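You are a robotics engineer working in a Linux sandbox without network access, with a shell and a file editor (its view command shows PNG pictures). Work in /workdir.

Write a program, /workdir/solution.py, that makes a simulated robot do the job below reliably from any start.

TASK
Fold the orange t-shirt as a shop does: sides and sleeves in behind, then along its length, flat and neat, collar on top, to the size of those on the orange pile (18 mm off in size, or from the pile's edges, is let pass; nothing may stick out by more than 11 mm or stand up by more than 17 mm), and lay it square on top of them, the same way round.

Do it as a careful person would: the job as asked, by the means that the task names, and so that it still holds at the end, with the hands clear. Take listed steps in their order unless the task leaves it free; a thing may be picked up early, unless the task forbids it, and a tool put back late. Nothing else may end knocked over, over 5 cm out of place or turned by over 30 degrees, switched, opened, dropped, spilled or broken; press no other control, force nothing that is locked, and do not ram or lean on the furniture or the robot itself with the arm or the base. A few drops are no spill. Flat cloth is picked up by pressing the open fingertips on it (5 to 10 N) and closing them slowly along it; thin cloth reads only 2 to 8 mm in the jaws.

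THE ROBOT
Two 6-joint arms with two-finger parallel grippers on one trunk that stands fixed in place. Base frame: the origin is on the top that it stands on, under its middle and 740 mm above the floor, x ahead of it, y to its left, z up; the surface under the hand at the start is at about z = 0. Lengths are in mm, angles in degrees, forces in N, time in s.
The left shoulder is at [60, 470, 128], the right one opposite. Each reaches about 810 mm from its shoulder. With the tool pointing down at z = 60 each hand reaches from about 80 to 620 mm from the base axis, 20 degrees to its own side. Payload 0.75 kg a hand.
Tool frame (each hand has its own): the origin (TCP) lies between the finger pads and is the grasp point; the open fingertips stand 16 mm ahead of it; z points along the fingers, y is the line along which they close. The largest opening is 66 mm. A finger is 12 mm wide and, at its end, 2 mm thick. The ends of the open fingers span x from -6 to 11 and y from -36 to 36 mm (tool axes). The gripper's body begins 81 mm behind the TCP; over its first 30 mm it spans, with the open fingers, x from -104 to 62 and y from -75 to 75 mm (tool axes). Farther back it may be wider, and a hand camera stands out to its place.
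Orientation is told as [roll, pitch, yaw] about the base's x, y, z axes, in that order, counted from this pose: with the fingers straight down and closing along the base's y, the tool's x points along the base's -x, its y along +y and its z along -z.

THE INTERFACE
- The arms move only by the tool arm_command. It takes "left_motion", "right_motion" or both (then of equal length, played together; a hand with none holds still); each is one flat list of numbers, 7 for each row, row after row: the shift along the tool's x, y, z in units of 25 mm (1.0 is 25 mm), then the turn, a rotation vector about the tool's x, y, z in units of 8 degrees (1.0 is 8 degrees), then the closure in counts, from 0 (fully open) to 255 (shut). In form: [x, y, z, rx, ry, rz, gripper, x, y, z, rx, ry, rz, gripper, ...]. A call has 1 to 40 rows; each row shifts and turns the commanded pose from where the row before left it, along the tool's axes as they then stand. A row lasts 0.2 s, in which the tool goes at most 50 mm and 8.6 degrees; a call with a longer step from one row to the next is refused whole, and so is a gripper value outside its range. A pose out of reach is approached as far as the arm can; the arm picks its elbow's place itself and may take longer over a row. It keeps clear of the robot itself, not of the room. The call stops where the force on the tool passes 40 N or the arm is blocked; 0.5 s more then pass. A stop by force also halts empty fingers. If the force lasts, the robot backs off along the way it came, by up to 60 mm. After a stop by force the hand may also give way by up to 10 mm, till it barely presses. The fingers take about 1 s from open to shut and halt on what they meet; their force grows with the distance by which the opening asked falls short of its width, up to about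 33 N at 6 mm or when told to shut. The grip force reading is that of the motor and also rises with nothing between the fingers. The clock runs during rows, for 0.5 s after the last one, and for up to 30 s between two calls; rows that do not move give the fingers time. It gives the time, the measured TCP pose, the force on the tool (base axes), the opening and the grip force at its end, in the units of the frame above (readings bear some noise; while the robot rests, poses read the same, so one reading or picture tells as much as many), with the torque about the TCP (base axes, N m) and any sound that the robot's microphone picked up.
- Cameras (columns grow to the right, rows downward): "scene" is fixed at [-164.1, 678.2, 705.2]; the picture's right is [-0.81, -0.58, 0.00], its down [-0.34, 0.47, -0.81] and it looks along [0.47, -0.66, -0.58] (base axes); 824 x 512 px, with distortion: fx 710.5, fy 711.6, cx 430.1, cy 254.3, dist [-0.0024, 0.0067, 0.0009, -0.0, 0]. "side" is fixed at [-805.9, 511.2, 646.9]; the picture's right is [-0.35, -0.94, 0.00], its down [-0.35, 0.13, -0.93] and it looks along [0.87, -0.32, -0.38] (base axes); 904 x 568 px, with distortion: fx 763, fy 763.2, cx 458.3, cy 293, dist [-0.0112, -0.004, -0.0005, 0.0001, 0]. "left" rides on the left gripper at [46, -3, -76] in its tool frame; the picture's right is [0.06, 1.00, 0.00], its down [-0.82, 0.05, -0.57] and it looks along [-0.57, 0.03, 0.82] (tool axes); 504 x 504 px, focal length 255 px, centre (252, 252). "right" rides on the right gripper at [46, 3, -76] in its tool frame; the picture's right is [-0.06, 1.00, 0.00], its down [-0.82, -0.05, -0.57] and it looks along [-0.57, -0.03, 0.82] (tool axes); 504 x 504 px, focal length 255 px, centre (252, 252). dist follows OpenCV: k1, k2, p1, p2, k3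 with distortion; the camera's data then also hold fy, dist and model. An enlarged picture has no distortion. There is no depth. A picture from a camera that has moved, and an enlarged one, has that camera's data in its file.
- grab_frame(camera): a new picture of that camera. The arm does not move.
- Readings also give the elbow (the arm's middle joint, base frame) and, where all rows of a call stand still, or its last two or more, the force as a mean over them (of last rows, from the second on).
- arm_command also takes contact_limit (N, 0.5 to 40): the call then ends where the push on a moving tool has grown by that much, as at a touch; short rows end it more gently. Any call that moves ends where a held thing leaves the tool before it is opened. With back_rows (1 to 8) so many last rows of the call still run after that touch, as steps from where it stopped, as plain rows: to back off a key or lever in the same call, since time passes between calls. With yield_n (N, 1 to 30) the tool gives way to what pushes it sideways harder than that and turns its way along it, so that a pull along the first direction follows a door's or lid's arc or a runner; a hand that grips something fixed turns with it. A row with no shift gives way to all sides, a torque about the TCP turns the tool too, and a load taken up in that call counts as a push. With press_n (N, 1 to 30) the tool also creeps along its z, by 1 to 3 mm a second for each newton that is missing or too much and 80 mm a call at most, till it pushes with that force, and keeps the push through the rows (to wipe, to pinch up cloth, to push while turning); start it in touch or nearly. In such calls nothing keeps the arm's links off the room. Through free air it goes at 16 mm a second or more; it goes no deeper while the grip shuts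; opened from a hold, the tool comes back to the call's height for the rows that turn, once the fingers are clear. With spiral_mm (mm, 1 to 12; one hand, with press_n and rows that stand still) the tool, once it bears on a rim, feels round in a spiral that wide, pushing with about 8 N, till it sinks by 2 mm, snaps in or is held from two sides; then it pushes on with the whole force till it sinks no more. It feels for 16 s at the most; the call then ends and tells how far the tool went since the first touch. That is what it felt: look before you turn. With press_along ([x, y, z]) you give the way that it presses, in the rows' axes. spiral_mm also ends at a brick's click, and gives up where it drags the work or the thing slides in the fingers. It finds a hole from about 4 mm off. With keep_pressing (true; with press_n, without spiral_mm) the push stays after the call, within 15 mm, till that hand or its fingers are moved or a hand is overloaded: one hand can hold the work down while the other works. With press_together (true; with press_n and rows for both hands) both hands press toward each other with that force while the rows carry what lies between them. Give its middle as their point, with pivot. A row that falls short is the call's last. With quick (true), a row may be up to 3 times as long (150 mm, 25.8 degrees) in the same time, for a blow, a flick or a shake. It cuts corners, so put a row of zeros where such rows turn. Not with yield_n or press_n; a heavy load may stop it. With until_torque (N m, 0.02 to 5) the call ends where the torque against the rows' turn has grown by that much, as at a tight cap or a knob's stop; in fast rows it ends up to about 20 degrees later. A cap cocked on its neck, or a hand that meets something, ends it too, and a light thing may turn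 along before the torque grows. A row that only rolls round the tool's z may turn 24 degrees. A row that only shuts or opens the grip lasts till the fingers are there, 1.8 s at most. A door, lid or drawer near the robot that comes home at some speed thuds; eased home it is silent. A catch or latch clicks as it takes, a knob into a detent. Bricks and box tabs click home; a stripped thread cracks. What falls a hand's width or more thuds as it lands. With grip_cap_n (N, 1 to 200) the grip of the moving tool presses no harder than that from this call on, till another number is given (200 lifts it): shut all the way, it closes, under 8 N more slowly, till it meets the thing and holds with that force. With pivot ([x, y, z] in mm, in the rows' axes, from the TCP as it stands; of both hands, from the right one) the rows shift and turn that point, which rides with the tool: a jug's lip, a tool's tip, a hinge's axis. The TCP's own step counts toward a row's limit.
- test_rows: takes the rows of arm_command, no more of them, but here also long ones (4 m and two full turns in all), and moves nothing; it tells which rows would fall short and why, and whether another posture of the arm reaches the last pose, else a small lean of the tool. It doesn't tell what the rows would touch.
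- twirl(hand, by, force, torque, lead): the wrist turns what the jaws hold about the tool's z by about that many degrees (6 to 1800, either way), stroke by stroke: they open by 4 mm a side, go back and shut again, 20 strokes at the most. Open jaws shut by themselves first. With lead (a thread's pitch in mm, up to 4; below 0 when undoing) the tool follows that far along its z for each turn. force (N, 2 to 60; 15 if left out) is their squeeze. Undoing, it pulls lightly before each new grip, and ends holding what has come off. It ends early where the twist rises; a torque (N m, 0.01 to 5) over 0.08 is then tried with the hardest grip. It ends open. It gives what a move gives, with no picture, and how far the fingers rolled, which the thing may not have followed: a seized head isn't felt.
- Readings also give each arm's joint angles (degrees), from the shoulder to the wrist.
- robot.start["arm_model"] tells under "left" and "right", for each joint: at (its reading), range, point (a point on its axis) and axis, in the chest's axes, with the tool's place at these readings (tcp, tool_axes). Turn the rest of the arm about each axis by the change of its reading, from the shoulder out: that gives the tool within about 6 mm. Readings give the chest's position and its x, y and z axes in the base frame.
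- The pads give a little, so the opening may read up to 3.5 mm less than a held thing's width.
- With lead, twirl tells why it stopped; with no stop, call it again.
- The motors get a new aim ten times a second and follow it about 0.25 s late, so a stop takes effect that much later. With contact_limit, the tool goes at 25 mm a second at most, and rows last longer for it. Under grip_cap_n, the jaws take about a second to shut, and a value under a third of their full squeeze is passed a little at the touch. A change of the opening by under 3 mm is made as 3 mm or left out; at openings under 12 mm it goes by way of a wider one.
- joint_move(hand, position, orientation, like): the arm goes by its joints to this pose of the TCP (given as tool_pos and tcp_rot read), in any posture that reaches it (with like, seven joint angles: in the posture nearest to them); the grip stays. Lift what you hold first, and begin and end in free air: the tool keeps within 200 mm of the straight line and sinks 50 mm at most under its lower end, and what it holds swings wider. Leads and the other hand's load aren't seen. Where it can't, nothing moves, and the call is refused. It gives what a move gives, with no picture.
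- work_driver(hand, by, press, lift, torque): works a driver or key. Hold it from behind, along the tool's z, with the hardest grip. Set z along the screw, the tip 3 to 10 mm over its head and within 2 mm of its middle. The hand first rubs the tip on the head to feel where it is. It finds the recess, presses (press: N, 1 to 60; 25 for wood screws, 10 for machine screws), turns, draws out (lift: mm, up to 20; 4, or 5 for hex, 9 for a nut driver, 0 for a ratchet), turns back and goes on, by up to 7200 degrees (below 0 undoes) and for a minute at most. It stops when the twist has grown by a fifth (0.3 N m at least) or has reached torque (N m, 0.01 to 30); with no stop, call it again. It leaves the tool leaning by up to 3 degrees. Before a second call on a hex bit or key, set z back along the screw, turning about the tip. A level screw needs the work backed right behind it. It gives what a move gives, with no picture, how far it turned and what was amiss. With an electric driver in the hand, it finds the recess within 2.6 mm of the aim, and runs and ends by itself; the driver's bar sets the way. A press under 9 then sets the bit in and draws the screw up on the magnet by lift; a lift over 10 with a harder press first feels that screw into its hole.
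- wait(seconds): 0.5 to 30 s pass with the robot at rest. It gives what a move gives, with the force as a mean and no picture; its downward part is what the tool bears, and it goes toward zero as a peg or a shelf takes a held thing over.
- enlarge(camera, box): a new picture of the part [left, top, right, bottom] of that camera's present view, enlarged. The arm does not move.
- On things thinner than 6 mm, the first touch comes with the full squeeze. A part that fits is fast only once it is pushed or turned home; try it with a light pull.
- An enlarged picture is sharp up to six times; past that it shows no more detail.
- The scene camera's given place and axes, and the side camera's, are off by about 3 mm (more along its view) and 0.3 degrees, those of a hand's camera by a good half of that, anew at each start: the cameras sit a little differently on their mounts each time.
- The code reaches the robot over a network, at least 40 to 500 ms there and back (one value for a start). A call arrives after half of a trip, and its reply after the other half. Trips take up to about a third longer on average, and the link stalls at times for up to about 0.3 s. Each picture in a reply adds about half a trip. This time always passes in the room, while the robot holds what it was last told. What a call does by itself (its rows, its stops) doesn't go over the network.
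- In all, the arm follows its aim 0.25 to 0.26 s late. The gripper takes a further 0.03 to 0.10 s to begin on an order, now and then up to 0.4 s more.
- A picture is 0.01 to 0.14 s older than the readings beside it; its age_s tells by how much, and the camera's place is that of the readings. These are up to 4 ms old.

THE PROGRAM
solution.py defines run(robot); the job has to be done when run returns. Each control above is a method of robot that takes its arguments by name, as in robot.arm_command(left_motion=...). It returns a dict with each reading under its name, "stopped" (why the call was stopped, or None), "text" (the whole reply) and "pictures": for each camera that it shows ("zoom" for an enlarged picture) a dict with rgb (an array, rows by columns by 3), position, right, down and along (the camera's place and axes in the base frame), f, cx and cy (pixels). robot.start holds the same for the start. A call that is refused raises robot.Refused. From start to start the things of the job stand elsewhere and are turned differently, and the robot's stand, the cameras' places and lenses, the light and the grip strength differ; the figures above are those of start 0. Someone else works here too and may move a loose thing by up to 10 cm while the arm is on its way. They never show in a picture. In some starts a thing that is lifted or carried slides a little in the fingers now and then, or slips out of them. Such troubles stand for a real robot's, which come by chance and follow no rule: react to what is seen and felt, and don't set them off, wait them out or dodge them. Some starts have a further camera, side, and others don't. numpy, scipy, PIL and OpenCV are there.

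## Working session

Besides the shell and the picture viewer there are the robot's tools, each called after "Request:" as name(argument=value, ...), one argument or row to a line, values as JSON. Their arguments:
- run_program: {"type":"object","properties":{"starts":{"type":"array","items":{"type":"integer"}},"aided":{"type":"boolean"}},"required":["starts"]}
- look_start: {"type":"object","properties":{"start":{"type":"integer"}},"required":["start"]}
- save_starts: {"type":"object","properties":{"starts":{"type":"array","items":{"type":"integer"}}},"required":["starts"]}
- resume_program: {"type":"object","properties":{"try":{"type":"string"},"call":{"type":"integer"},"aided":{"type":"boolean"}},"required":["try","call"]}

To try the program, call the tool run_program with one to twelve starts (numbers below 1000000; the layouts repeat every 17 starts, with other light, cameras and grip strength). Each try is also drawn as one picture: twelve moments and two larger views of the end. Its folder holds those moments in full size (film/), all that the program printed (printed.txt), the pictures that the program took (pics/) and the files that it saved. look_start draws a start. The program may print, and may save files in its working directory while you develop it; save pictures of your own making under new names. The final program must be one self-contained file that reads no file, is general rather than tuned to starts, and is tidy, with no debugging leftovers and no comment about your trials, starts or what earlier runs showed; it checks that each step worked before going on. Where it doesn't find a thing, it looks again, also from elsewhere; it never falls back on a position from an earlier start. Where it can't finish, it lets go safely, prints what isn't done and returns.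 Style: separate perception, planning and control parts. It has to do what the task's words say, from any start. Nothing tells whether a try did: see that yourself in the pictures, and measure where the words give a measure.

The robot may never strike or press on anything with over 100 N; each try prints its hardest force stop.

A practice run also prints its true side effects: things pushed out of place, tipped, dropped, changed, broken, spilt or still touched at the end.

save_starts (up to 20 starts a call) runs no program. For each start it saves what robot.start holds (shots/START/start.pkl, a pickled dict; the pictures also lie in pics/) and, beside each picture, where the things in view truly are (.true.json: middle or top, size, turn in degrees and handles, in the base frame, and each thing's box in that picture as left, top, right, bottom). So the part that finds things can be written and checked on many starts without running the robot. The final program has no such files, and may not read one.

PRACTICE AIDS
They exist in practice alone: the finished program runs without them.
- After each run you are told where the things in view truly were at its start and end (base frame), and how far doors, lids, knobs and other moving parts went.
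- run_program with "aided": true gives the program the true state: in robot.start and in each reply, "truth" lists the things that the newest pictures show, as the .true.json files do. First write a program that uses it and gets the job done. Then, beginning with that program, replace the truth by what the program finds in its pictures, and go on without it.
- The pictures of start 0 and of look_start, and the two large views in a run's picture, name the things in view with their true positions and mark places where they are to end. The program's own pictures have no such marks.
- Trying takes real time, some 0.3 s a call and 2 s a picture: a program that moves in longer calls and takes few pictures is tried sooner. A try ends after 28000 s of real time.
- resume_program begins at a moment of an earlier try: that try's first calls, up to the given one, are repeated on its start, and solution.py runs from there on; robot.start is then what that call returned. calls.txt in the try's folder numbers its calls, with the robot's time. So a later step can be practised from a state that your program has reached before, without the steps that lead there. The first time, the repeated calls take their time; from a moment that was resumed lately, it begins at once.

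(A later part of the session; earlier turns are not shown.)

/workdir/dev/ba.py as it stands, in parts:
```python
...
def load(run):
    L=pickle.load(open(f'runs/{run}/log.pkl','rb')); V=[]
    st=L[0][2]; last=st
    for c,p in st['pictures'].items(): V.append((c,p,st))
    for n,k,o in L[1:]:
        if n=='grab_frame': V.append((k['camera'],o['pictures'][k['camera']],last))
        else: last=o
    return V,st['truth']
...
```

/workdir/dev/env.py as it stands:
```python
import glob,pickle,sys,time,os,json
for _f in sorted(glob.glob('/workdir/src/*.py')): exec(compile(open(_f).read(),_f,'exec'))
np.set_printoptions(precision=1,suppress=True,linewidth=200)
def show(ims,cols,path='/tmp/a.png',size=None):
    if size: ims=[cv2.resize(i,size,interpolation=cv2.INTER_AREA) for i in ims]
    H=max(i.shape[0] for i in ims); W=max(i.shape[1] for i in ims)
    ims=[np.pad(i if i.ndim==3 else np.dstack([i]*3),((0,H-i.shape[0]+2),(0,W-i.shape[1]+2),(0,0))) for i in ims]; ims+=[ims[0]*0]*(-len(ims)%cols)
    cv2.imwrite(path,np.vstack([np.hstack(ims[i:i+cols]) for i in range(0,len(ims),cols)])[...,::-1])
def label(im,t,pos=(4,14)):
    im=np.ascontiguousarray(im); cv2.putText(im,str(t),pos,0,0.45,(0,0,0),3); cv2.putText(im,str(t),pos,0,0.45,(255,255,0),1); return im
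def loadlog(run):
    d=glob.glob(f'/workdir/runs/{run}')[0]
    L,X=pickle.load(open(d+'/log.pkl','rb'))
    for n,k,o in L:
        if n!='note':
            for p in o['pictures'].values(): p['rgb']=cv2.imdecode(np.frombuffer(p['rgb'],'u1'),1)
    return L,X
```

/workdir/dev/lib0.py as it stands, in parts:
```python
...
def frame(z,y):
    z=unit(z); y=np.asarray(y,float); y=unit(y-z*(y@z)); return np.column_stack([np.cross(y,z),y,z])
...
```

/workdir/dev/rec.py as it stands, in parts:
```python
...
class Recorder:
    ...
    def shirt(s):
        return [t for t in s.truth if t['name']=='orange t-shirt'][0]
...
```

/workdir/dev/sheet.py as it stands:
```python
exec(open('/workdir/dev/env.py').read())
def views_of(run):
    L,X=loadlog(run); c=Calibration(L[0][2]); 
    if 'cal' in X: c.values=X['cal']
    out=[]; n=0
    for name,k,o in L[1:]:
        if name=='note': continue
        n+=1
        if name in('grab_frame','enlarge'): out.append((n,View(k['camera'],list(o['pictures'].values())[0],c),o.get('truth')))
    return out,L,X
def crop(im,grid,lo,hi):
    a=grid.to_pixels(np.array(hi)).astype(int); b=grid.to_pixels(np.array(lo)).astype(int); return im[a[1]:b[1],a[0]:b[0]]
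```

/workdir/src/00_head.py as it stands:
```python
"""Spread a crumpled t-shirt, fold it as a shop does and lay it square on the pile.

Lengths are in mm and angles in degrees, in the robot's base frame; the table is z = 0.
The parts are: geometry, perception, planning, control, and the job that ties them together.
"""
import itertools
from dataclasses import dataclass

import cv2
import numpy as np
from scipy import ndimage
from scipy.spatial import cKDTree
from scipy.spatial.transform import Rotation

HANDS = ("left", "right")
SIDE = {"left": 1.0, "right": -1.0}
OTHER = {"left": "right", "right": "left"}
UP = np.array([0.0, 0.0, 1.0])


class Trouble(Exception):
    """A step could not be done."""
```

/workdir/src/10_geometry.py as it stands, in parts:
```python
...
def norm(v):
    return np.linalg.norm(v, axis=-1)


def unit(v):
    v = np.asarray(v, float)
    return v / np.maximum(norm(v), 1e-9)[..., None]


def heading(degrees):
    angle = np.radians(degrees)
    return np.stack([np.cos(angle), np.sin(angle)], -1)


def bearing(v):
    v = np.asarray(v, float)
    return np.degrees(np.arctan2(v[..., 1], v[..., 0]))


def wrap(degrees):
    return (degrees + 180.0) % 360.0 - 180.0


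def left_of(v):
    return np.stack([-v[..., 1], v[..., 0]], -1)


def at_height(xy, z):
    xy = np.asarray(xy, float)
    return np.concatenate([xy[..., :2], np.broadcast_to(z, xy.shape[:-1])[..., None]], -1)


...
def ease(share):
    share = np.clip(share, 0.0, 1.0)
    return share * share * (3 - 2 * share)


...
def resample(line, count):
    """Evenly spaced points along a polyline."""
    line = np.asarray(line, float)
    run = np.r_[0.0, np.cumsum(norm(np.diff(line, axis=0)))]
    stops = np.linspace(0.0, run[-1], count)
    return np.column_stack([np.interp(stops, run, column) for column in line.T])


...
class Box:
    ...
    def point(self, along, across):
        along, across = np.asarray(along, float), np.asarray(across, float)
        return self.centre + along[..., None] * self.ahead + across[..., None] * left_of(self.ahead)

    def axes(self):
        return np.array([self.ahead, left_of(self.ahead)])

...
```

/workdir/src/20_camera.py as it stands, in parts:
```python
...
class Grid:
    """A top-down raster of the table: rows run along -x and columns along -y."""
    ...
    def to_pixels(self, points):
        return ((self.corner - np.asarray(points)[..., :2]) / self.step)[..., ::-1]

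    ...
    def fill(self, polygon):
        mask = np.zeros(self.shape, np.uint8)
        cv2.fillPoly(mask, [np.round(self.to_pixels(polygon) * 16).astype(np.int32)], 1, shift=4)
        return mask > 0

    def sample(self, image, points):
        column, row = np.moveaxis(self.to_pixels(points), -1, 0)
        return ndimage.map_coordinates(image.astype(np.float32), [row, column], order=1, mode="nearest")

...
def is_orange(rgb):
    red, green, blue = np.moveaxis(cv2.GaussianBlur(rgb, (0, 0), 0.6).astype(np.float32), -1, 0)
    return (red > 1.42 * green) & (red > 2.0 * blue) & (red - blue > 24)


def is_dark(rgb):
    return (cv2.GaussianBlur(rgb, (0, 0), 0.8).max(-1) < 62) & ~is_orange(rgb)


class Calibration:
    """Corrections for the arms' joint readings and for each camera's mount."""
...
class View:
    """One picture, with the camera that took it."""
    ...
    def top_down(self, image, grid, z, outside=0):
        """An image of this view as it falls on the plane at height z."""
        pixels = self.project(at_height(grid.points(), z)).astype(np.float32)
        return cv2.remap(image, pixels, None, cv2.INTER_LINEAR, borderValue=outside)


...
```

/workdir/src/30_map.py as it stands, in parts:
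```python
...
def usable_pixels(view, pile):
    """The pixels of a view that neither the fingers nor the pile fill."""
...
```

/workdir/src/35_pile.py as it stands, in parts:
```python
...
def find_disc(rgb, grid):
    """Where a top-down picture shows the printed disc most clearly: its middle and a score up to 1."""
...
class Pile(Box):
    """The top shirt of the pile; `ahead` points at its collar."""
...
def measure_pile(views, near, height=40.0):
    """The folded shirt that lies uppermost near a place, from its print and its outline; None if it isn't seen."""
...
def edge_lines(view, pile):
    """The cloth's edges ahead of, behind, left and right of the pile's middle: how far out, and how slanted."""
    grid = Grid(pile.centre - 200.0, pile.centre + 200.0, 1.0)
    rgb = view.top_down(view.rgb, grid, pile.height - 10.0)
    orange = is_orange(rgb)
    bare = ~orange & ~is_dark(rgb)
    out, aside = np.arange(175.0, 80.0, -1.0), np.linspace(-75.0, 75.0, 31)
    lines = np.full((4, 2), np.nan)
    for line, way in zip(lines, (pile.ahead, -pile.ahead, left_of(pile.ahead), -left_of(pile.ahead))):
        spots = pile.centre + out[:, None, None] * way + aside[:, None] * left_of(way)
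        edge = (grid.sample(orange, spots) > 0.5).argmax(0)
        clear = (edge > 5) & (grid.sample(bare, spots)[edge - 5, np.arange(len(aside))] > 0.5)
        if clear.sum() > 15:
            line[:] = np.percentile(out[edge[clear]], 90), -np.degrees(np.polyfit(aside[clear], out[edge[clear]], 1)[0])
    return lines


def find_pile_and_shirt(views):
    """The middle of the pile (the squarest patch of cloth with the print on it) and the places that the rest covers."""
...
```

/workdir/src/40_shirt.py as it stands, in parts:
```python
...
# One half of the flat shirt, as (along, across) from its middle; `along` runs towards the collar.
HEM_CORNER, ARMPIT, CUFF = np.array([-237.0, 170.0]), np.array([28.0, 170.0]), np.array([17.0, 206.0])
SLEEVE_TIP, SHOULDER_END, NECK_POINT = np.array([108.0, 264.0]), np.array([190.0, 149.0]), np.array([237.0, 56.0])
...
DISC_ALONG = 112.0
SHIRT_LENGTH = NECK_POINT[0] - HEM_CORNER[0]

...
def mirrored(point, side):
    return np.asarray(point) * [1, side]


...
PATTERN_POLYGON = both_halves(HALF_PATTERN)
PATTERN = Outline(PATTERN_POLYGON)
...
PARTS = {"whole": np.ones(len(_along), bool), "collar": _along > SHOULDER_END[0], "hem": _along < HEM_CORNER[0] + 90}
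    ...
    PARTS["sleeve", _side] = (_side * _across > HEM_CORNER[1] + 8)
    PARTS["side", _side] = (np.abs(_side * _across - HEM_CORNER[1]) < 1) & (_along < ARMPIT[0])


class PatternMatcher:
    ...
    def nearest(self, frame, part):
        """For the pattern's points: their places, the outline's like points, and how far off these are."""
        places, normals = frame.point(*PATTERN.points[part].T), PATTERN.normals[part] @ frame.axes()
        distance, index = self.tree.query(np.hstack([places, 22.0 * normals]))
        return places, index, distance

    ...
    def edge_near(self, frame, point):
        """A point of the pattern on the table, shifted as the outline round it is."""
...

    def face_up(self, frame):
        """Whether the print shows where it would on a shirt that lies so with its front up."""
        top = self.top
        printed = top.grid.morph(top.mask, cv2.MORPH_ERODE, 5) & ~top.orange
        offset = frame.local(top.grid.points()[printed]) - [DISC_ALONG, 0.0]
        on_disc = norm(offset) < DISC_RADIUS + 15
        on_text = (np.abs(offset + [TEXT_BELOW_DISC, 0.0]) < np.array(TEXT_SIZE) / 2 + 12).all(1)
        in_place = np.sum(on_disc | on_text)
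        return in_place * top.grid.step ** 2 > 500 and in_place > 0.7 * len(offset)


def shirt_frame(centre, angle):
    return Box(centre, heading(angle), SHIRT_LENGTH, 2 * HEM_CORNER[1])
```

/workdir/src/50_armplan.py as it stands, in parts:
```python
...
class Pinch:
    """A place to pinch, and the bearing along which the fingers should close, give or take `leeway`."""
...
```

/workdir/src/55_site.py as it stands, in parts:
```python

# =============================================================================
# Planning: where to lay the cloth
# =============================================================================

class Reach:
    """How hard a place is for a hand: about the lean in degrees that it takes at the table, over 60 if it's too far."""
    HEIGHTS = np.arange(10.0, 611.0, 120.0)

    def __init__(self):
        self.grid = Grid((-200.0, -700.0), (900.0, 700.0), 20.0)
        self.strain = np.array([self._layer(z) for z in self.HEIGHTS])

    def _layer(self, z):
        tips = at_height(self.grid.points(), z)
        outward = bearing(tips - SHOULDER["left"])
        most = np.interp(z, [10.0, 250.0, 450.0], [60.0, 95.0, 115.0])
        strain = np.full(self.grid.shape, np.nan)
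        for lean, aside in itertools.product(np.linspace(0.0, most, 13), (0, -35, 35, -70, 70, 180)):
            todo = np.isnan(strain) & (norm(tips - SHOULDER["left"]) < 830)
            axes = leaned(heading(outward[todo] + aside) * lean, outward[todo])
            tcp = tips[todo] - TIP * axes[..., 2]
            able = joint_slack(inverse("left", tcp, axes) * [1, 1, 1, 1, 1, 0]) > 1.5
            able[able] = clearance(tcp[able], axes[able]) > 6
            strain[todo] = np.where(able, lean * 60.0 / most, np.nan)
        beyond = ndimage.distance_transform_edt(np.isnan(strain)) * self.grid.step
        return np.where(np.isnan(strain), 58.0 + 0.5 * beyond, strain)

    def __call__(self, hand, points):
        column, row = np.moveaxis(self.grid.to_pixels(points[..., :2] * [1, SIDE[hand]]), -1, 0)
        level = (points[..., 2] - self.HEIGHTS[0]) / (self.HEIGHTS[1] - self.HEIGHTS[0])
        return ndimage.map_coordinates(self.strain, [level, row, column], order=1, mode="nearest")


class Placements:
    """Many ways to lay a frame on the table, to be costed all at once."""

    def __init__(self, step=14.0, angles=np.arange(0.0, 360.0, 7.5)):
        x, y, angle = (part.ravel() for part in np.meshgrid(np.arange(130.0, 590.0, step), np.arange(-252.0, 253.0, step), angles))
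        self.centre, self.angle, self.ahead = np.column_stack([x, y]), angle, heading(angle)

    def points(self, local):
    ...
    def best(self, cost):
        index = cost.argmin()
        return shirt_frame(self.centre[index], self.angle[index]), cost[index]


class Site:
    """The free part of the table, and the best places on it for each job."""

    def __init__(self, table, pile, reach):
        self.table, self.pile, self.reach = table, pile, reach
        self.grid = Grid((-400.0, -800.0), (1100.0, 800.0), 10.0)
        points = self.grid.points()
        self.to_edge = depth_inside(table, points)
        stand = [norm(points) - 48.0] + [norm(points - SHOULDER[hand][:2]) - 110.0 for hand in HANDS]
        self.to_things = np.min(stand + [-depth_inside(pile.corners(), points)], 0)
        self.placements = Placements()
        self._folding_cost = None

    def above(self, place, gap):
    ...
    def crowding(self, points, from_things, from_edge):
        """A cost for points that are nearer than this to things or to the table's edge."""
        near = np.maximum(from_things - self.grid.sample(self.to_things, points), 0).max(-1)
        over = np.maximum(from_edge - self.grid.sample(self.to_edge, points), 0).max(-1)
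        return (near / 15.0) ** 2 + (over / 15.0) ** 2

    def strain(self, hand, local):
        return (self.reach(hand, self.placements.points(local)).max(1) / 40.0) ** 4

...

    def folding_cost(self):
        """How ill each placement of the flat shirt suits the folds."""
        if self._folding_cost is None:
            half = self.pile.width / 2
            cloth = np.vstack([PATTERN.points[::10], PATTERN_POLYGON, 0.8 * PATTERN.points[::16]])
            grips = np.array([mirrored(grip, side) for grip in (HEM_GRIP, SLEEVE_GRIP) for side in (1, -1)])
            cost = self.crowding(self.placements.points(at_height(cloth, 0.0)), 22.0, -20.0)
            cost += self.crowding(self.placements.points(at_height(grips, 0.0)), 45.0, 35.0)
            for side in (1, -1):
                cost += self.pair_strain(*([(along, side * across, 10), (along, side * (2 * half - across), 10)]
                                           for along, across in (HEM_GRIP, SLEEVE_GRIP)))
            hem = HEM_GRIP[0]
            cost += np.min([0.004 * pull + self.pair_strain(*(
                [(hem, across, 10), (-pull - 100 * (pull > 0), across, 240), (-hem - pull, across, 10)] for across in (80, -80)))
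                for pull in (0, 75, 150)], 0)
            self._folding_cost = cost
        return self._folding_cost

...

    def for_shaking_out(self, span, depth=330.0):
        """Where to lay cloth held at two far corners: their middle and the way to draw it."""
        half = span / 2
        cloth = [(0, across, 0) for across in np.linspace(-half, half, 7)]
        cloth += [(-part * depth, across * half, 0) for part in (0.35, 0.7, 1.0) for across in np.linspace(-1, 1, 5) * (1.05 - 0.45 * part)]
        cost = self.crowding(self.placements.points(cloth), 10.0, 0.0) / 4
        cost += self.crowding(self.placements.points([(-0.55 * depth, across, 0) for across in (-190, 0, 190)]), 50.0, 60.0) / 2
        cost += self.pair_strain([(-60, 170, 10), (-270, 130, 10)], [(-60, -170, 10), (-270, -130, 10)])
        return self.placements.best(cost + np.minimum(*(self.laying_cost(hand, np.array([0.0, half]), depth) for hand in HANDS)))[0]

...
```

View /tmp/a.png

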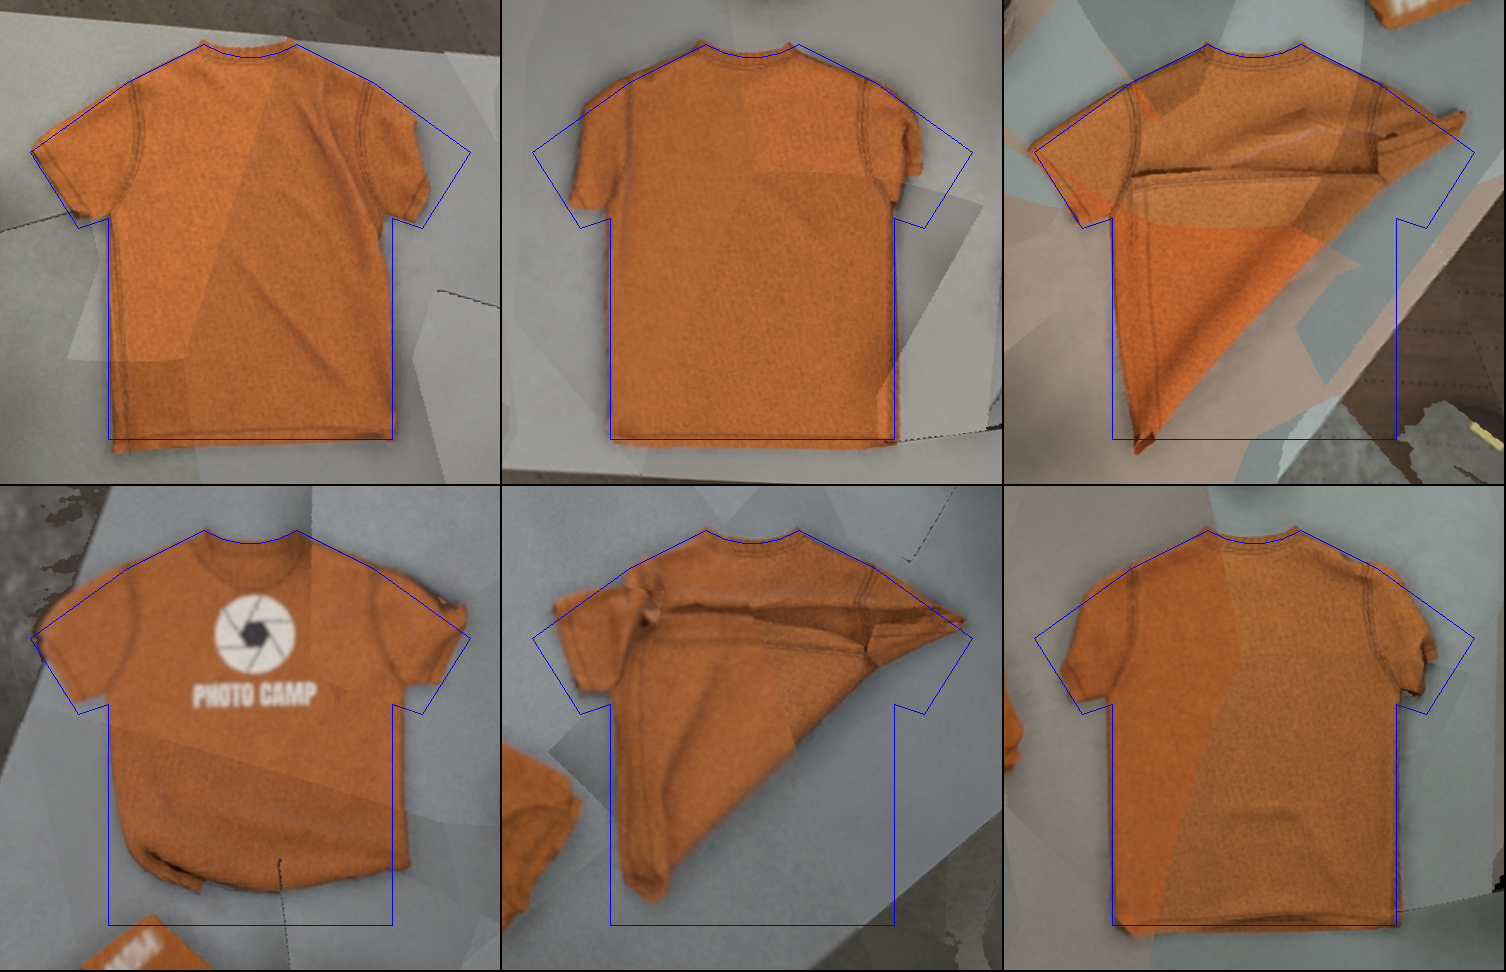

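```bash
cd /workdir && cat > /tmp/m.py <<'EOF'
exec(open('/workdir/dev/sheet.py').read())
V,L,X=views_of('009_start78'); views=[v for n,v,t in V]
near,_=find_pile_and_shirt(views[:6]); print(near,[e[2] for e in L if e[0]=='note'])
g=Grid(near-230,near+230,1.5)
ims=[]
for v in views:
    im=v.top_down(v.rgb,g,40.); d,s=find_disc(im,g); ims.append(label(im,f'{s:.2f}'))
    if s>0.2: ims[-1]=label(np.where(is_orange(im)[...,None],im,im//2+[0,0,60]).astype('u1'),f'{s:.2f}')
show(ims,6,size=(230,230))
EOF
python3 /tmp/m.py
```

```text
[322.7 434.8] ["{'holds': ['collar', 'collar'], 'length': 'collar', 'regrasp': 0}", 'calib 1.0']
```

View /tmp/a.png

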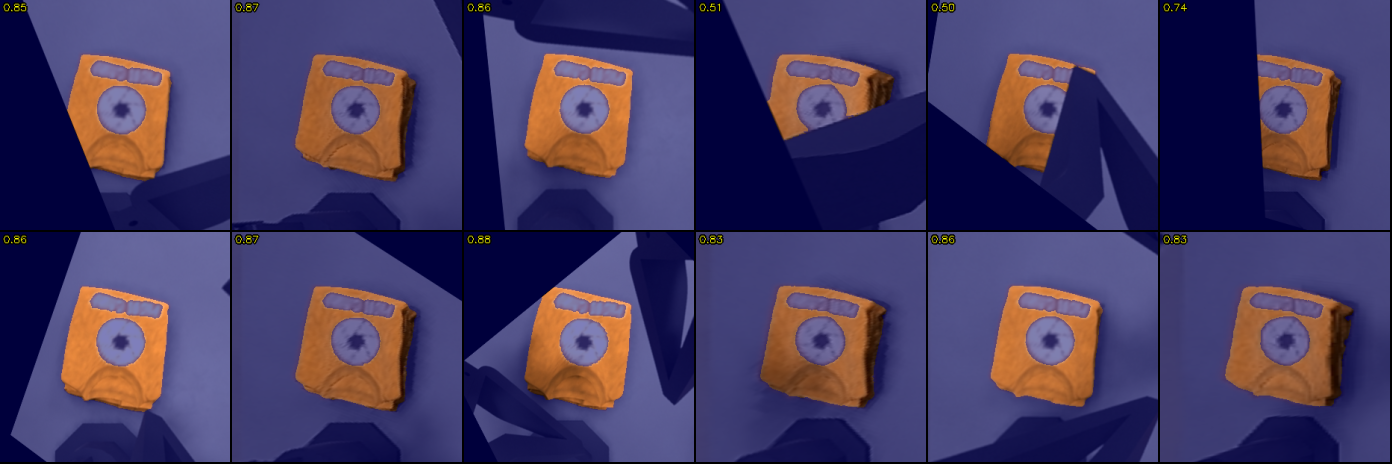

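```bash
cd /workdir && cat > /tmp/m.py <<'EOF'
exec(open('/workdir/dev/sheet.py').read())
V,L,X=views_of('009_start78'); views=[v for n,v,t in V]
p=Pile(np.array([319.,432]),heading(171),0,0,40)
for v in views[6:]: 
    g=Grid(p.centre-200,p.centre+200,1.); rgb=v.top_down(v.rgb,g,30.)
    print(edge_lines(v,p)[:,0], [int(g.sample(rgb.max(-1),p.point(np.array([a]),np.array([0.])))[0]) for a in (125,135,150,-135)])
EOF
python3 /tmp/m.py
python3 - <<'EOF'
p='/workdir/src/35_pile.py'; s=open(p).read()
s=s.replace('''    bare = ~orange & ~is_dark(rgb)
''','''    bare = ~orange & (rgb.max(-1) > 42) & (view.top_down(usable_pixels(view, None) * np.uint8(255), grid, pile.height - 10.0) > 250)
''')
open(p,'w').write(s)
EOF
python3 /tmp/m.py
```

```text
[117. 121. 101. 106.] [138, 147, 134, 192]
[113. 122.  nan 110.] [103, 109, 107, 138]
[115. 121. 101. 106.] [136, 144, 67, 195]
[108. 123.  nan 111.] [82, 82, 29, 129]
[109. 122. 104. 107.] [119, 108, 42, 163]
[108. 122.  nan 113.] [109, 111, 38, 129]
[117. 121. 101. 106.] [138, 147, 134, 192]
[113.  122.  115.8 110. ] [103, 109, 107, 138]
[115. 121. 101. 106.] [136, 144, 67, 195]
[108. 123. 121. 111.] [82, 82, 29, 129]
[109. 122. 104. 107.] [119, 108, 42, 163]
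[108. 122. 125. 113.] [109, 111, 38, 129]
```

```bash
cd /workdir && cat > /tmp/m.py <<'EOF'
exec(open('/workdir/dev/sheet.py').read())
V,L,X=views_of('009_start78'); views=[v for n,v,t in V]
o=edge_lines
def edge_lines(v,p):
    r=o(v,p); print(p.centre,bearing(p.ahead).round(),round(p.height),r.T.ravel()); return r
print(measure_pile(views,np.array([322.7,434.8])))
c=Calibration(L[0][2]); raw=[View(k['camera'],list(o_['pictures'].values())[0],c) for n,k,o_ in L if n=='grab_frame']
print(find_pile_and_shirt(raw[:6])[0], X['cal'])
EOF
python3 /tmp/m.py
```

```text
[333.  424.8] 170.0 34 [130.  109.   98.1 113.   -1.9  -2.4   4.   -1.9]
[333.  424.8] 170.0 34 [131.  109.   96.  114.   -2.9  -2.6   4.9  -1.7]
[333.  424.8] 170.0 34 [129.    nan  96.  112.   -2.5   nan   4.9  -2. ]
[333.  424.8] 170.0 34 [126.  108.   96.  117.   -2.2  -2.4   4.   -1.6]
[333.  424.8] 170.0 34 [  nan 107.   97.  114.    nan  -2.6   4.8  -5. ]
[333.  424.8] 169.0 34 [130.  108.  100.  112.   -1.4  -1.2   5.4  -0.6]
[333.  424.8] 169.0 34 [131.  107.   98.  113.   -2.4  -1.3   6.2  -0.8]
[333.  424.8] 169.0 34 [129.    nan  98.  112.   -1.9   nan   6.1  -0.9]
[333.  424.8] 169.0 34 [126.  107.   98.  116.   -1.4  -1.3   5.4  -0.5]
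[333.  424.8] 169.0 34 [  nan 107.   99.  114.    nan  -1.5   6.   -3.9]
Pile(centre=array([325.1, 433.5]), ahead=array([-1. ,  0.2]), length=np.float64(233.0), width=np.float64(210.0), height=np.float64(33.53419318038509))
[142.7  47.5] [[-0.5  0.3  0.2  1.  -1.7  3.2]
 [ 0.7  0.4  0.  -2.3 -0.6  1.2]
 [-0.8  0.9 -0.5  0.   0.1  0.1]
 [-0.2  0.8  1.8 -0.1 -0.1 -0.1]
 [-0.5  0.1  3.3  0.   0.3  0.1]
 [-0.7  0.4 -0.3 -0.1 -0.1  0. ]]
```

```bash
cd /workdir && python3 - <<'EOF'
p='src/40_shirt.py'; s=open(p).read()
a=s.index('HEM_CORNER, ARMPIT'); b=s.index('SHIRT_LENGTH =')
s=s[:a]+'''HEM_CORNER, ARMPIT, CUFF = np.array([-242.0, 168.0]), np.array([34.0, 168.0]), np.array([24.0, 207.0])
SLEEVE_TIP, SHOULDER_END, NECK_POINT = np.array([116.0, 265.0]), np.array([194.0, 149.0]), np.array([242.0, 56.0])
HALF_PATTERN = np.array([HEM_CORNER, ARMPIT, CUFF, SLEEVE_TIP, SHOULDER_END, NECK_POINT, (231.0, 32.0), (227.0, 10.0)])
DISC_ALONG = 115.0
'''+s[b:]
s=s.replace('''    PARTS["side", _side] = (np.abs(_side * _across - HEM_CORNER[1]) < 1) & (_along < ARMPIT[0])
''','''    PARTS["side", _side] = (np.abs(_side * _across - HEM_CORNER[1]) < 1) & (_along < ARMPIT[0])
    PARTS["half", _side] = _side * _across > -NECK_POINT[1] - 5
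''')
s=s.replace('''    def face_up(self''','''    def corner(self, frame, point, outward, reach=75.0):
        """Where a corner of the pattern is on the outline, and whether it lies flat there; None if it is missing."""
        place = self.edge_near(frame, point)
        shifted = shirt_frame(frame.centre + place - frame.point(*point), bearing(frame.ahead))
        around = norm(PATTERN.points - point) < 40
        if norm(place - frame.point(*point)) < 32 and np.mean(self.nearest(shifted, around)[2] < 12) > 0.8:
            return place, True
        offsets = frame.local(self.points) - point
        near = norm(offsets) < reach
        if not near.any():
            return None, False
        return self.points[near][(offsets[near] @ unit(outward) - 0.3 * norm(offsets[near])).argmax()], False

    def face_up(self''')
s+='''

def fit_box(outline, guess):
    """The rectangle that the outline's four sides make, starting from a rough one."""
    points, normals = outline.points[outline.real], outline.normals[outline.real]
    box = guess
    for _ in range(4):
        local, facing = box.local(points), normals @ box.axes().T
        half, reaches, slants, weights = np.array([box.length, box.width]) / 2, [], [], []
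        for axis, sign in itertools.product((0, 1), (1, -1)):
            on_side = (sign * facing[:, axis] > 0.75) & (np.abs(local[:, 1 - axis]) < 0.8 * half[1 - axis])
            if on_side.sum() < 12:
                reaches.append(half[axis])
                continue
            out, aside = sign * local[on_side, axis], local[on_side, 1 - axis]
            reaches.append(np.percentile(out, 70))
            slants.append(np.degrees(np.polyfit(aside, out, 1)[0]) * sign * (1 if axis else -1))
            weights.append(np.ptp(aside) ** 3 * (0.3 if (axis, sign) == (0, 1) else 1.0))
        front, back, left, right = reaches
        angle = bearing(box.ahead) + (np.average(slants, weights=weights) if slants else 0.0)
        box = Box(box.point((front - back) / 2, (left - right) / 2), heading(angle), front + back, left + right)
    return box


def fingers_fit(top, wanted, closing, opening, reach=45.0):
    """The place nearest to the wanted one where both open fingertips come down on the cloth."""
    depth = ndimage.distance_transform_edt(top.mask) * top.grid.step - top.grid.step / 2
    offsets = np.mgrid[-reach:reach + 1:1.5, -reach:reach + 1:1.5].reshape(2, -1).T
    along = heading(closing)
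    ends = np.array([way * opening / 2 * along + aside * left_of(along) for way in (1, -1) for aside in (-5.0, 5.0)])
    inside = top.grid.sample(depth, wanted + offsets[:, None] + ends).min(1)
    return at_height(wanted + offsets[(norm(offsets) + 12.0 * np.maximum(2.5 - inside, 0)).argmin()], 0.0)
'''
open(p,'w').write(s)

open('src/52_routes.py','w').write('''

# =============================================================================
# Planning: where to hold the shirt, and the fingertips' routes
# =============================================================================

OPENING = 33.0                               # of the fingers, for a pinch
HEM_GRIP, SLEEVE_GRIP = HEM_CORNER + [13.0, -21.0], SLEEVE_TIP + [-5.0, -29.0]
HEM_END_GRIP, SHOULDER_GRIP = HEM_CORNER + [21.0, -13.0], np.array([183.0, 128.0])
COLLAR_GRIP = np.array([209.0, 74.0])        # on the strip that is left when the sides are folded in


@dataclass
class Hold:
    """Two places at which to take up the shirt."""
    points: np.ndarray                       # on the table
    closing: float                           # the bearing along which the fingers close
    grips: np.ndarray                        # in the pattern, as seen once the shirt lies on its front
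    side: int                                # the side that is held (sleeve first, then hem), or 0 for an end
    exact: bool                              # whether the cloth lies flat at both


def find_holds(matcher, frame, parts):
    """The ways to take up a shirt that lies in this frame, of which these parts are known to lie flat."""
    mirror = -1 if matcher.face_up(frame) else 1
    kinds = [(side, 90.0, [(SLEEVE_TIP, SLEEVE_GRIP, (0.2, 1), side), (HEM_CORNER, HEM_GRIP, (-1, 0.7), side)]) for side in (1, -1)]
    if "collar" in parts:
        kinds.append((0, 0.0, [(np.array([204.0, 130.0]), SHOULDER_GRIP, (1, 0.5), side) for side in (1, -1)]))
    if "hem" in parts:
        kinds.append((0, 0.0, [(HEM_CORNER, HEM_END_GRIP, (-1, 1), side) for side in (1, -1)]))
    holds = []
    for side, angle, corners in kinds:
        closing, points, grips, flat = bearing(frame.ahead) + angle, [], [], []
        for corner, grip, outward, way in corners:
            corner, grip = mirrored(corner, way), mirrored(grip, way)
            place, lies_flat = matcher.corner(frame, corner, mirrored(outward, way))
            if place is None:
                break
            points.append(fingers_fit(matcher.top, place + (grip - corner) @ frame.axes(), closing, OPENING))
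            grips.append(corner + frame.local(points[-1]) - frame.local(place) if lies_flat else frame.local(points[-1]))
            flat.append(lies_flat)
        else:
            grips = np.array(grips)
            stretch = norm(grips[0] - grips[1]) - norm(points[0] - points[1])
            grips -= max(stretch - 12.0, 0.0) / 2 * unit(grips - grips.mean(0))
            holds.append(Hold(np.array(points), closing, mirrored(grips, mirror), side * mirror, all(flat)))
    return holds


def drawing_way(grips):
    """The direction in the pattern along which the shirt is drawn out when it is held at these grips."""
    square = left_of(unit(grips[0] - grips[1]))
    square = square * np.sign(square @ grips.mean(0))
    return unit(square + V['skew'] * np.round(square))


def hanging_depth(grips):
    """How far the shirt hangs down from the middle between two grips."""
    return np.max((grips.mean(0) - PATTERN_POLYGON) @ drawing_way(grips))


def laying_routes(tips, ends, way, depth, run_up=40.0, lift=14, descent=10):
    """Routes that lift the cloth till it hangs free, then draw it along `way` while they lower it to `ends`.

    Returns the routes, and how far the line between the hands has turned at each of their points.
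    """
    hands, way = list(tips), at_height(way, 0.0)
    first, last = np.array([tips[hand] for hand in hands]), np.array([ends[hand] for hand in hands])
    top = at_height(last.mean(0) - way * (depth + run_up), depth + 30.0)
    share = np.linspace(0.0, 1.0, lift + 1)
    middle = first.mean(0) + (top - first.mean(0)) * np.column_stack([share, share, np.sin(share * np.pi / 2)])
    middle = np.vstack([middle, np.linspace(top, last.mean(0), descent + 1)[1:]])

    first_arm, last_arm = first[0] - first.mean(0), last[0] - last.mean(0)
    lead = last_arm @ way
    aside = (last_arm - lead * way)[:2]
    facing = SIDE[hands[0]] * 90.0
    share = ease(share * 1.15)
    turns = share * (wrap(bearing(aside) - facing) - wrap(bearing(first_arm) - facing)) * (len(hands) - 1)
    length = norm(first_arm[:2]) + share * (norm(aside) - norm(first_arm[:2]))
    rising = at_height(heading(bearing(first_arm) + turns) * length[:, None], first_arm[2] + share * (lead - first_arm[2]))
    swing = np.linspace(0.0, np.pi / 2, descent + 1)[1:, None]
    sinking = at_height(aside, 0.0) + lead * (np.cos(swing) * UP + np.sin(swing) * way) + np.sin(swing) * last_arm[2] * UP
    arms = np.vstack([rising, sinking])
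    turns = np.r_[turns, turns[-1] + wrap(bearing(sinking) - bearing(aside)) * (len(hands) - 1)]
    return {hand: middle + sign * arms for hand, sign in zip(hands, (1, -1))}, turns


def slack_when_drawn(height):
    """How much shorter cloth comes out along the table for being drawn from this height."""
    return 0.028 * height ** 1.5


def folding_route(start, end, height, count=13):
    """An arch from a pinch to where that bit of cloth is to lie once it is folded over."""
    share = np.linspace(0.0, 1.0, count)[:, None]
    peak = 1 - np.sqrt((2 * share - 1) ** 2 + 0.04)
    return start + (end - start) * share + UP * height * (peak - peak[0]) / (peak.max() - peak[0])


def towing_track(packet, goal, grip, straight, sweep, count=25):
    """The way for one grip that brings the packet, trailing behind it like a cart, from its place to the goal.

    The last `straight` mm run straight on. Returns the grip's places and how far the packet has turned at each.
    """
    boom = norm(grip) + (packet.length ** 2 + packet.width ** 2) / 12 / norm(grip)
    first, last = unit(grip @ packet.axes()), unit(grip @ goal.axes())
    start, end = packet.point(*grip) - boom * first, goal.point(*grip) - boom * last
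    bend = end - straight * last
    span = norm(bend - start)
    curve = CubicHermiteSpline([0.0, 1.0], [start, bend], [first * span * sweep[0], last * span * sweep[1]])
    share = np.linspace(0.0, 1.0, 120)
    axle, ahead = np.vstack([curve(share), end]), np.vstack([unit(curve(share, 1)), last])
    turns = np.unwrap(wrap(bearing(ahead) - bearing(first)), period=360.0)
    track = resample(np.column_stack([axle + boom * ahead, turns]), count)
    return track[:, :2], track[:, 2]
''')
p='src/00_head.py'; s=open(p).read()
s=s.replace('from scipy.spatial import cKDTree','from scipy.interpolate import CubicHermiteSpline\nfrom scipy.spatial import cKDTree').replace('from dataclasses import dataclass','from dataclasses import dataclass, replace\nfrom functools import cache')
open(p,'w').write(s)

p='src/55_site.py'; s=open(p).read()
s=s.replace("np.arange(130.0, 590.0, step), np.arange(-252.0, 253.0, step)","np.arange(130.0, 620.0, step), np.arange(-320.0, 321.0, step)").replace("step=14.0, angles","step=16.0, angles")
s=s.replace('''        self._folding_cost = None
''','')
a=s.index('    def folding_cost'); b=s.index('    def for_shaking_out')
s=s[:a]+'''    def pinch_strain(self, hand, grip, closing):
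        """The cost of a pinch: both fingertips must touch, so the hand can only lean across the line of closing."""
        points = self.placements.points([at_height(grip, 10.0)])[:, 0]
        askew = np.abs(wrap(2 * (bearing(points - SHOULDER[hand]) - self.placements.angle - closing - 90.0))) / 2
        need = self.reach(hand, points)
        cost = np.min([(need / np.cos(np.radians(np.clip(askew - off, 0, 80))) / 35.0) ** 4 + (off / 25.0) ** 2 for off in (0, 15, 30, 45)], 0)
        return cost + self.crowding(points[:, None], 45.0, 35.0)

    def crossing(self, hand, grips):
        """The cost of crossed arms when `hand` has the first of two grips."""
        line = self.placements.angle + bearing(SIDE[hand] * (grips[0] - grips[1]))
        return crossed_arms(line)

    def taking_cost(self, hand, grips, closing):
        return (self.pinch_strain(hand, grips[0], closing) + self.pinch_strain(OTHER[hand], grips[1], closing)
                + self.crossing(hand, grips))

    def cloth_cost(self, held_side):
        """The cost of crowding the flat shirt, less the side that is held last."""
        cloth = np.vstack([PATTERN.points[::10], PATTERN_POLYGON, 0.8 * PATTERN.points[::16]])
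        cloth[:, 1] -= held_side * np.maximum(held_side * cloth[:, 1] - self.pile.width / 2, 0)
        return self.crowding(self.placements.points(at_height(cloth, 0.0)), 25.0, 0.0)

    @cache
    def halving_cost(self):
        """How ill each placement suits the fold along the length and the way from there to the pile."""
        along, across = COLLAR_GRIP
        grips, costs = np.array([(along, across), (along, -across)]), []
        for hand in HANDS:
            carrying = [0.006 * pull + sum(self.strain(who, [(along + pull, side * across, 25), (pull, side * across, 190),
                                                             (pull - along, side * across, 25)]) / 2
                                           for who, side in ((hand, 1), (OTHER[hand], -1))) for pull in PULLS]
            costs.append(self.taking_cost(hand, grips, 0.0) + np.min(carrying, 0))
        return np.min(costs, 0) + (wrap(self.placements.angle + 180.0 - bearing(self.pile.ahead)) / 110.0) ** 2

    def flap_strain(self, hand, side):
        """The cost of putting down a side flap when `hand` has its sleeve."""
        return sum(self.strain(who, [(along, side * (self.pile.width - across), 12)]) / 2
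                   for who, (along, across) in ((hand, SLEEVE_GRIP), (OTHER[hand], HEM_GRIP)))

    @cache
    def folding_cost(self, hand, side):
        """How ill each placement suits the folds, when it is laid by this side with `hand` at the sleeve."""
        other_side = np.min([self.taking_cost(who, side_grips(-side), 90.0) + self.flap_strain(who, -side) for who in HANDS], 0)
        return self.cloth_cost(side) + self.flap_strain(hand, side) + other_side + self.halving_cost()

    def laying_cost(self, hand, grips, way, depth):
        """The cost of drawing out cloth along `way` that `hand` holds at the first grip, the other hand at the second."""
        cost = self.crossing(hand, grips)
        for who, grip in zip((hand, OTHER[hand]), grips):
            drop = depth + (grip - grips.mean(0)) @ way
            cost = cost + self.strain(who, [(*(grip - way * part * drop), 20 + part * drop) for part in (0, 0.5, 1)]) / 2
        return cost + self.crowding(self.placements.points(at_height(grips.mean(0) - np.outer([1.0, 1.1], way) * depth, 0.0)), 20.0, -200.0) / 4

    def holding_cost(self, hand, grips):
        return self.laying_cost(hand, grips, drawing_way(grips), hanging_depth(grips))

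    @cache
    def finishing_cost(self, hand, side):
        return np.min(self.holding_cost(hand, side_grips(side)) + self.folding_cost(hand, side))

    @cache
    def staging_cost(self, held_side):
        """How ill each placement suits being taken up once more, by a side that was not held."""
        onward = [self.taking_cost(hand, side_grips(side), 90.0) + self.finishing_cost(hand, side if held_side else -side)
                  for hand in HANDS for side in (1, -1) if side != held_side]
        return self.cloth_cost(held_side) / 2 + np.min(onward, 0)

    def lay_options(self, holds):
        """Ways to lay the shirt from these holds, the best first: (cost, hold, hands, goal, whether folding follows)."""
        options = []
        for hold, hand in itertools.product(holds, HANDS):
            hands = (hand, OTHER[hand])
            cost = sum(Pinch(point, hold.closing).cost(who) for who, point in zip(hands, hold.points))
            cost += crossed_arms(bearing(SIDE[hand] * (hold.points[0] - hold.points[1])))
            cost += self.crowding(hold.points, 30.0, 20.0)
            if cost < 60.0:
                laying = cost + self.holding_cost(hand, hold.grips)
                goal, cost = self.placements.best(laying + self.staging_cost(hold.side))
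                options.append((cost + (12.0 if hold.side else 24.0), hold, hands, goal, False))
                if hold.side and hold.exact:
                    goal, cost = self.placements.best(laying + self.folding_cost(hand, hold.side))
                    options.append((cost, hold, hands, goal, True))
        return sorted(options, key=lambda option: option[0])

'''+s[b:]
s=s.replace('''np.minimum(*(self.laying_cost(hand, np.array([0.0, half]), depth) for hand in HANDS)))[0]''','''np.minimum(*(self.laying_cost(hand, grips, np.array([1.0, 0.0]), depth) for hand in HANDS)))[0]''')
s=s.replace('''        half = span / 2
        cloth''','''        half = span / 2
        grips = np.array([(0.0, half), (0.0, -half)])
        cloth''')
s=s.replace('''class Site:''','''PULLS = (0.0, 50.0, 100.0, 150.0, 200.0)     # how far the strip may be drawn along before it is folded in half


def side_grips(side):
    return mirrored([SLEEVE_GRIP, HEM_GRIP], side)


def crossed_arms(line):
    """A cost for the bearing from the right hand to the left one."""
    return (np.maximum(np.abs(wrap(line - 90.0)) - 70.0, 0) / 15.0) ** 2


class Site:''')
open(p,'w').write(s)
EOF
cat > /tmp/s.py <<'EOF'
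exec(open('/workdir/dev/env.py').read())
V=dict(skew=0.0)
W=pickle.load(open('/workdir/dev/worlds.pkl','rb')); R=Reach(); ims=[]
for s,(t,c,a,h) in W.items():
    t0=time.time(); site=Site(t,Pile(c,a,233.,210.,38.),R); res=[]
    for hand in HANDS:
        for side in (1,-1):
            A=site.holding_cost(hand,side_grips(side)); B=site.folding_cost(hand,side); f,cost=site.placements.best(A+B); k=(A+B).argmin()
            res.append((cost,hand,side,f,A[k],site.cloth_cost(side)[k],site.halving_cost()[k]))
    print(s,*[f"{h[0]}{sd:+d} {cst:5.1f} ({f.centre[0]:.0f},{f.centre[1]:.0f},{wrap(bearing(f.ahead)):.0f}) [{x:.0f} {y:.0f} {z:.0f}]|" for cst,h,sd,f,x,y,z in res],round(time.time()-t0))
    g=Grid((-100,-620),(860,620),4.); im=np.zeros(g.shape+(3,),'u1'); im[g.fill(t)]=120; im[g.fill(site.pile.corners())]=(230,120,40); im[g.sample(site.to_things*0,g.points())+site.grid.sample(site.to_things,g.points())<0]//=2
    for (cst,h,sd,f,*_),col in zip(sorted(res,key=lambda r:r[0])[:2],[(255,255,0),(0,200,255)]):
        P=PATTERN_POLYGON.copy(); P[:,1]-=sd*np.maximum(sd*P[:,1]-104,0); cv2.polylines(im,[g.to_pixels(f.point(*P.T)).astype(np.int32)],True,col,1)
    cv2.arrowedLine(im,*[tuple(g.to_pixels(p).astype(int).tolist()) for p in (c,c+100*a)],(255,255,255),1)
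    ims.append(label(im,s))
show(ims,5)
EOF
python3 /tmp/s.py
```

```text
0 l+1   9.3 (370,-160,105) [4 2 3]| l-1   2.6 (402,16,120) [0 0 2]| r+1   2.8 (402,48,-120) [0 0 2]| r-1   5.6 (338,128,-105) [3 0 3]| 6
1 l+1   7.0 (210,-64,68) [1 0 5]| l-1   6.8 (354,48,135) [1 0 4]| r+1   7.1 (290,96,-75) [2 1 4]| r-1   6.8 (210,64,-75) [1 0 5]| 6
2 l+1  11.5 (370,-160,105) [4 4 3]| l-1   3.7 (370,32,120) [0 0 3]| r+1   2.8 (418,96,-112) [0 0 2]| r-1   5.4 (338,176,-105) [2 0 3]| 6
3 l+1   8.6 (194,-64,68) [2 0 5]| l-1  10.0 (354,96,128) [1 1 7]| r+1   3.6 (386,-32,-128) [0 0 3]| r-1   6.3 (210,64,-67) [1 0 4]| 6
4 l+1   7.5 (210,-64,68) [1 0 5]| l-1   6.5 (354,48,135) [1 0 4]| r+1   6.4 (386,-80,-135) [3 0 2]| r-1   6.7 (210,64,-67) [1 0 4]| 6
5 l+1   5.3 (274,-112,82) [1 0 3]| l-1   3.8 (386,-96,112) [0 0 3]| r+1  13.3 (322,-48,-150) [3 2 5]| r-1  14.4 (274,176,-83) [1 5 4]| 6
6 l+1   6.9 (210,-64,68) [1 0 5]| l-1   5.4 (386,64,128) [1 1 4]| r+1   2.7 (402,0,-120) [0 0 2]| r-1   6.3 (210,64,-67) [1 0 4]| 6
7 l+1   5.9 (274,-112,82) [1 0 4]| l-1   3.6 (418,-32,120) [0 0 3]| r+1   2.9 (402,-32,-128) [1 0 2]| r-1   7.8 (322,32,-98) [3 1 5]| 6
8 l+1   5.3 (274,-112,82) [1 0 3]| l-1   3.1 (434,-80,120) [0 0 3]| r+1   3.8 (418,-32,-128) [1 0 3]| r-1  23.7 (226,160,-75) [6 8 4]| 6
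9 l+1   7.0 (322,-48,98) [2 1 4]| l-1   2.4 (402,16,128) [0 0 2]| r+1   1.9 (418,32,-120) [0 0 2]| r-1   5.0 (338,128,-105) [3 0 2]| 5
10 l+1   5.6 (274,-112,82) [1 0 4]| l-1   3.2 (418,-32,120) [0 0 3]| r+1   3.0 (386,0,-120) [0 0 2]| r-1   6.2 (322,48,-98) [2 0 4]| 6
11 l+1   7.7 (194,-112,68) [2 1 3]| l-1  10.2 (290,-144,68) [5 2 3]| r+1  11.9 (450,-48,-135) [6 3 2]| r-1  14.1 (290,160,-90) [2 7 4]| 6
12 l+1   7.1 (210,-64,68) [1 0 5]| l-1   5.9 (370,48,128) [0 0 5]| r+1   2.6 (402,-16,-128) [0 0 2]| r-1   7.6 (306,32,-98) [2 1 5]| 6
13 l+1  15.7 (194,-128,68) [2 6 5]| l-1   3.0 (418,32,128) [1 0 2]| r+1   2.6 (450,96,-120) [0 0 2]| r-1   5.7 (338,144,-105) [3 0 3]| 6
14 l+1   9.5 (194,-48,68) [2 0 7]| l-1  10.3 (354,96,128) [1 1 8]| r+1   2.6 (402,-16,-128) [0 0 2]| r-1   4.9 (258,96,-83) [1 0 3]| 6
15 l+1   8.7 (306,-16,98) [2 0 6]| l-1   2.3 (402,16,128) [0 0 2]| r+1   1.9 (418,32,-120) [0 0 2]| r-1   5.0 (338,128,-105) [3 0 2]| 6
16 l+1   7.1 (210,-64,68) [1 0 5]| l-1   5.3 (386,64,128) [1 0 4]| r+1   2.8 (386,-16,-120) [0 0 2]| r-1   6.3 (210,64,-67) [1 0 4]| 6
```

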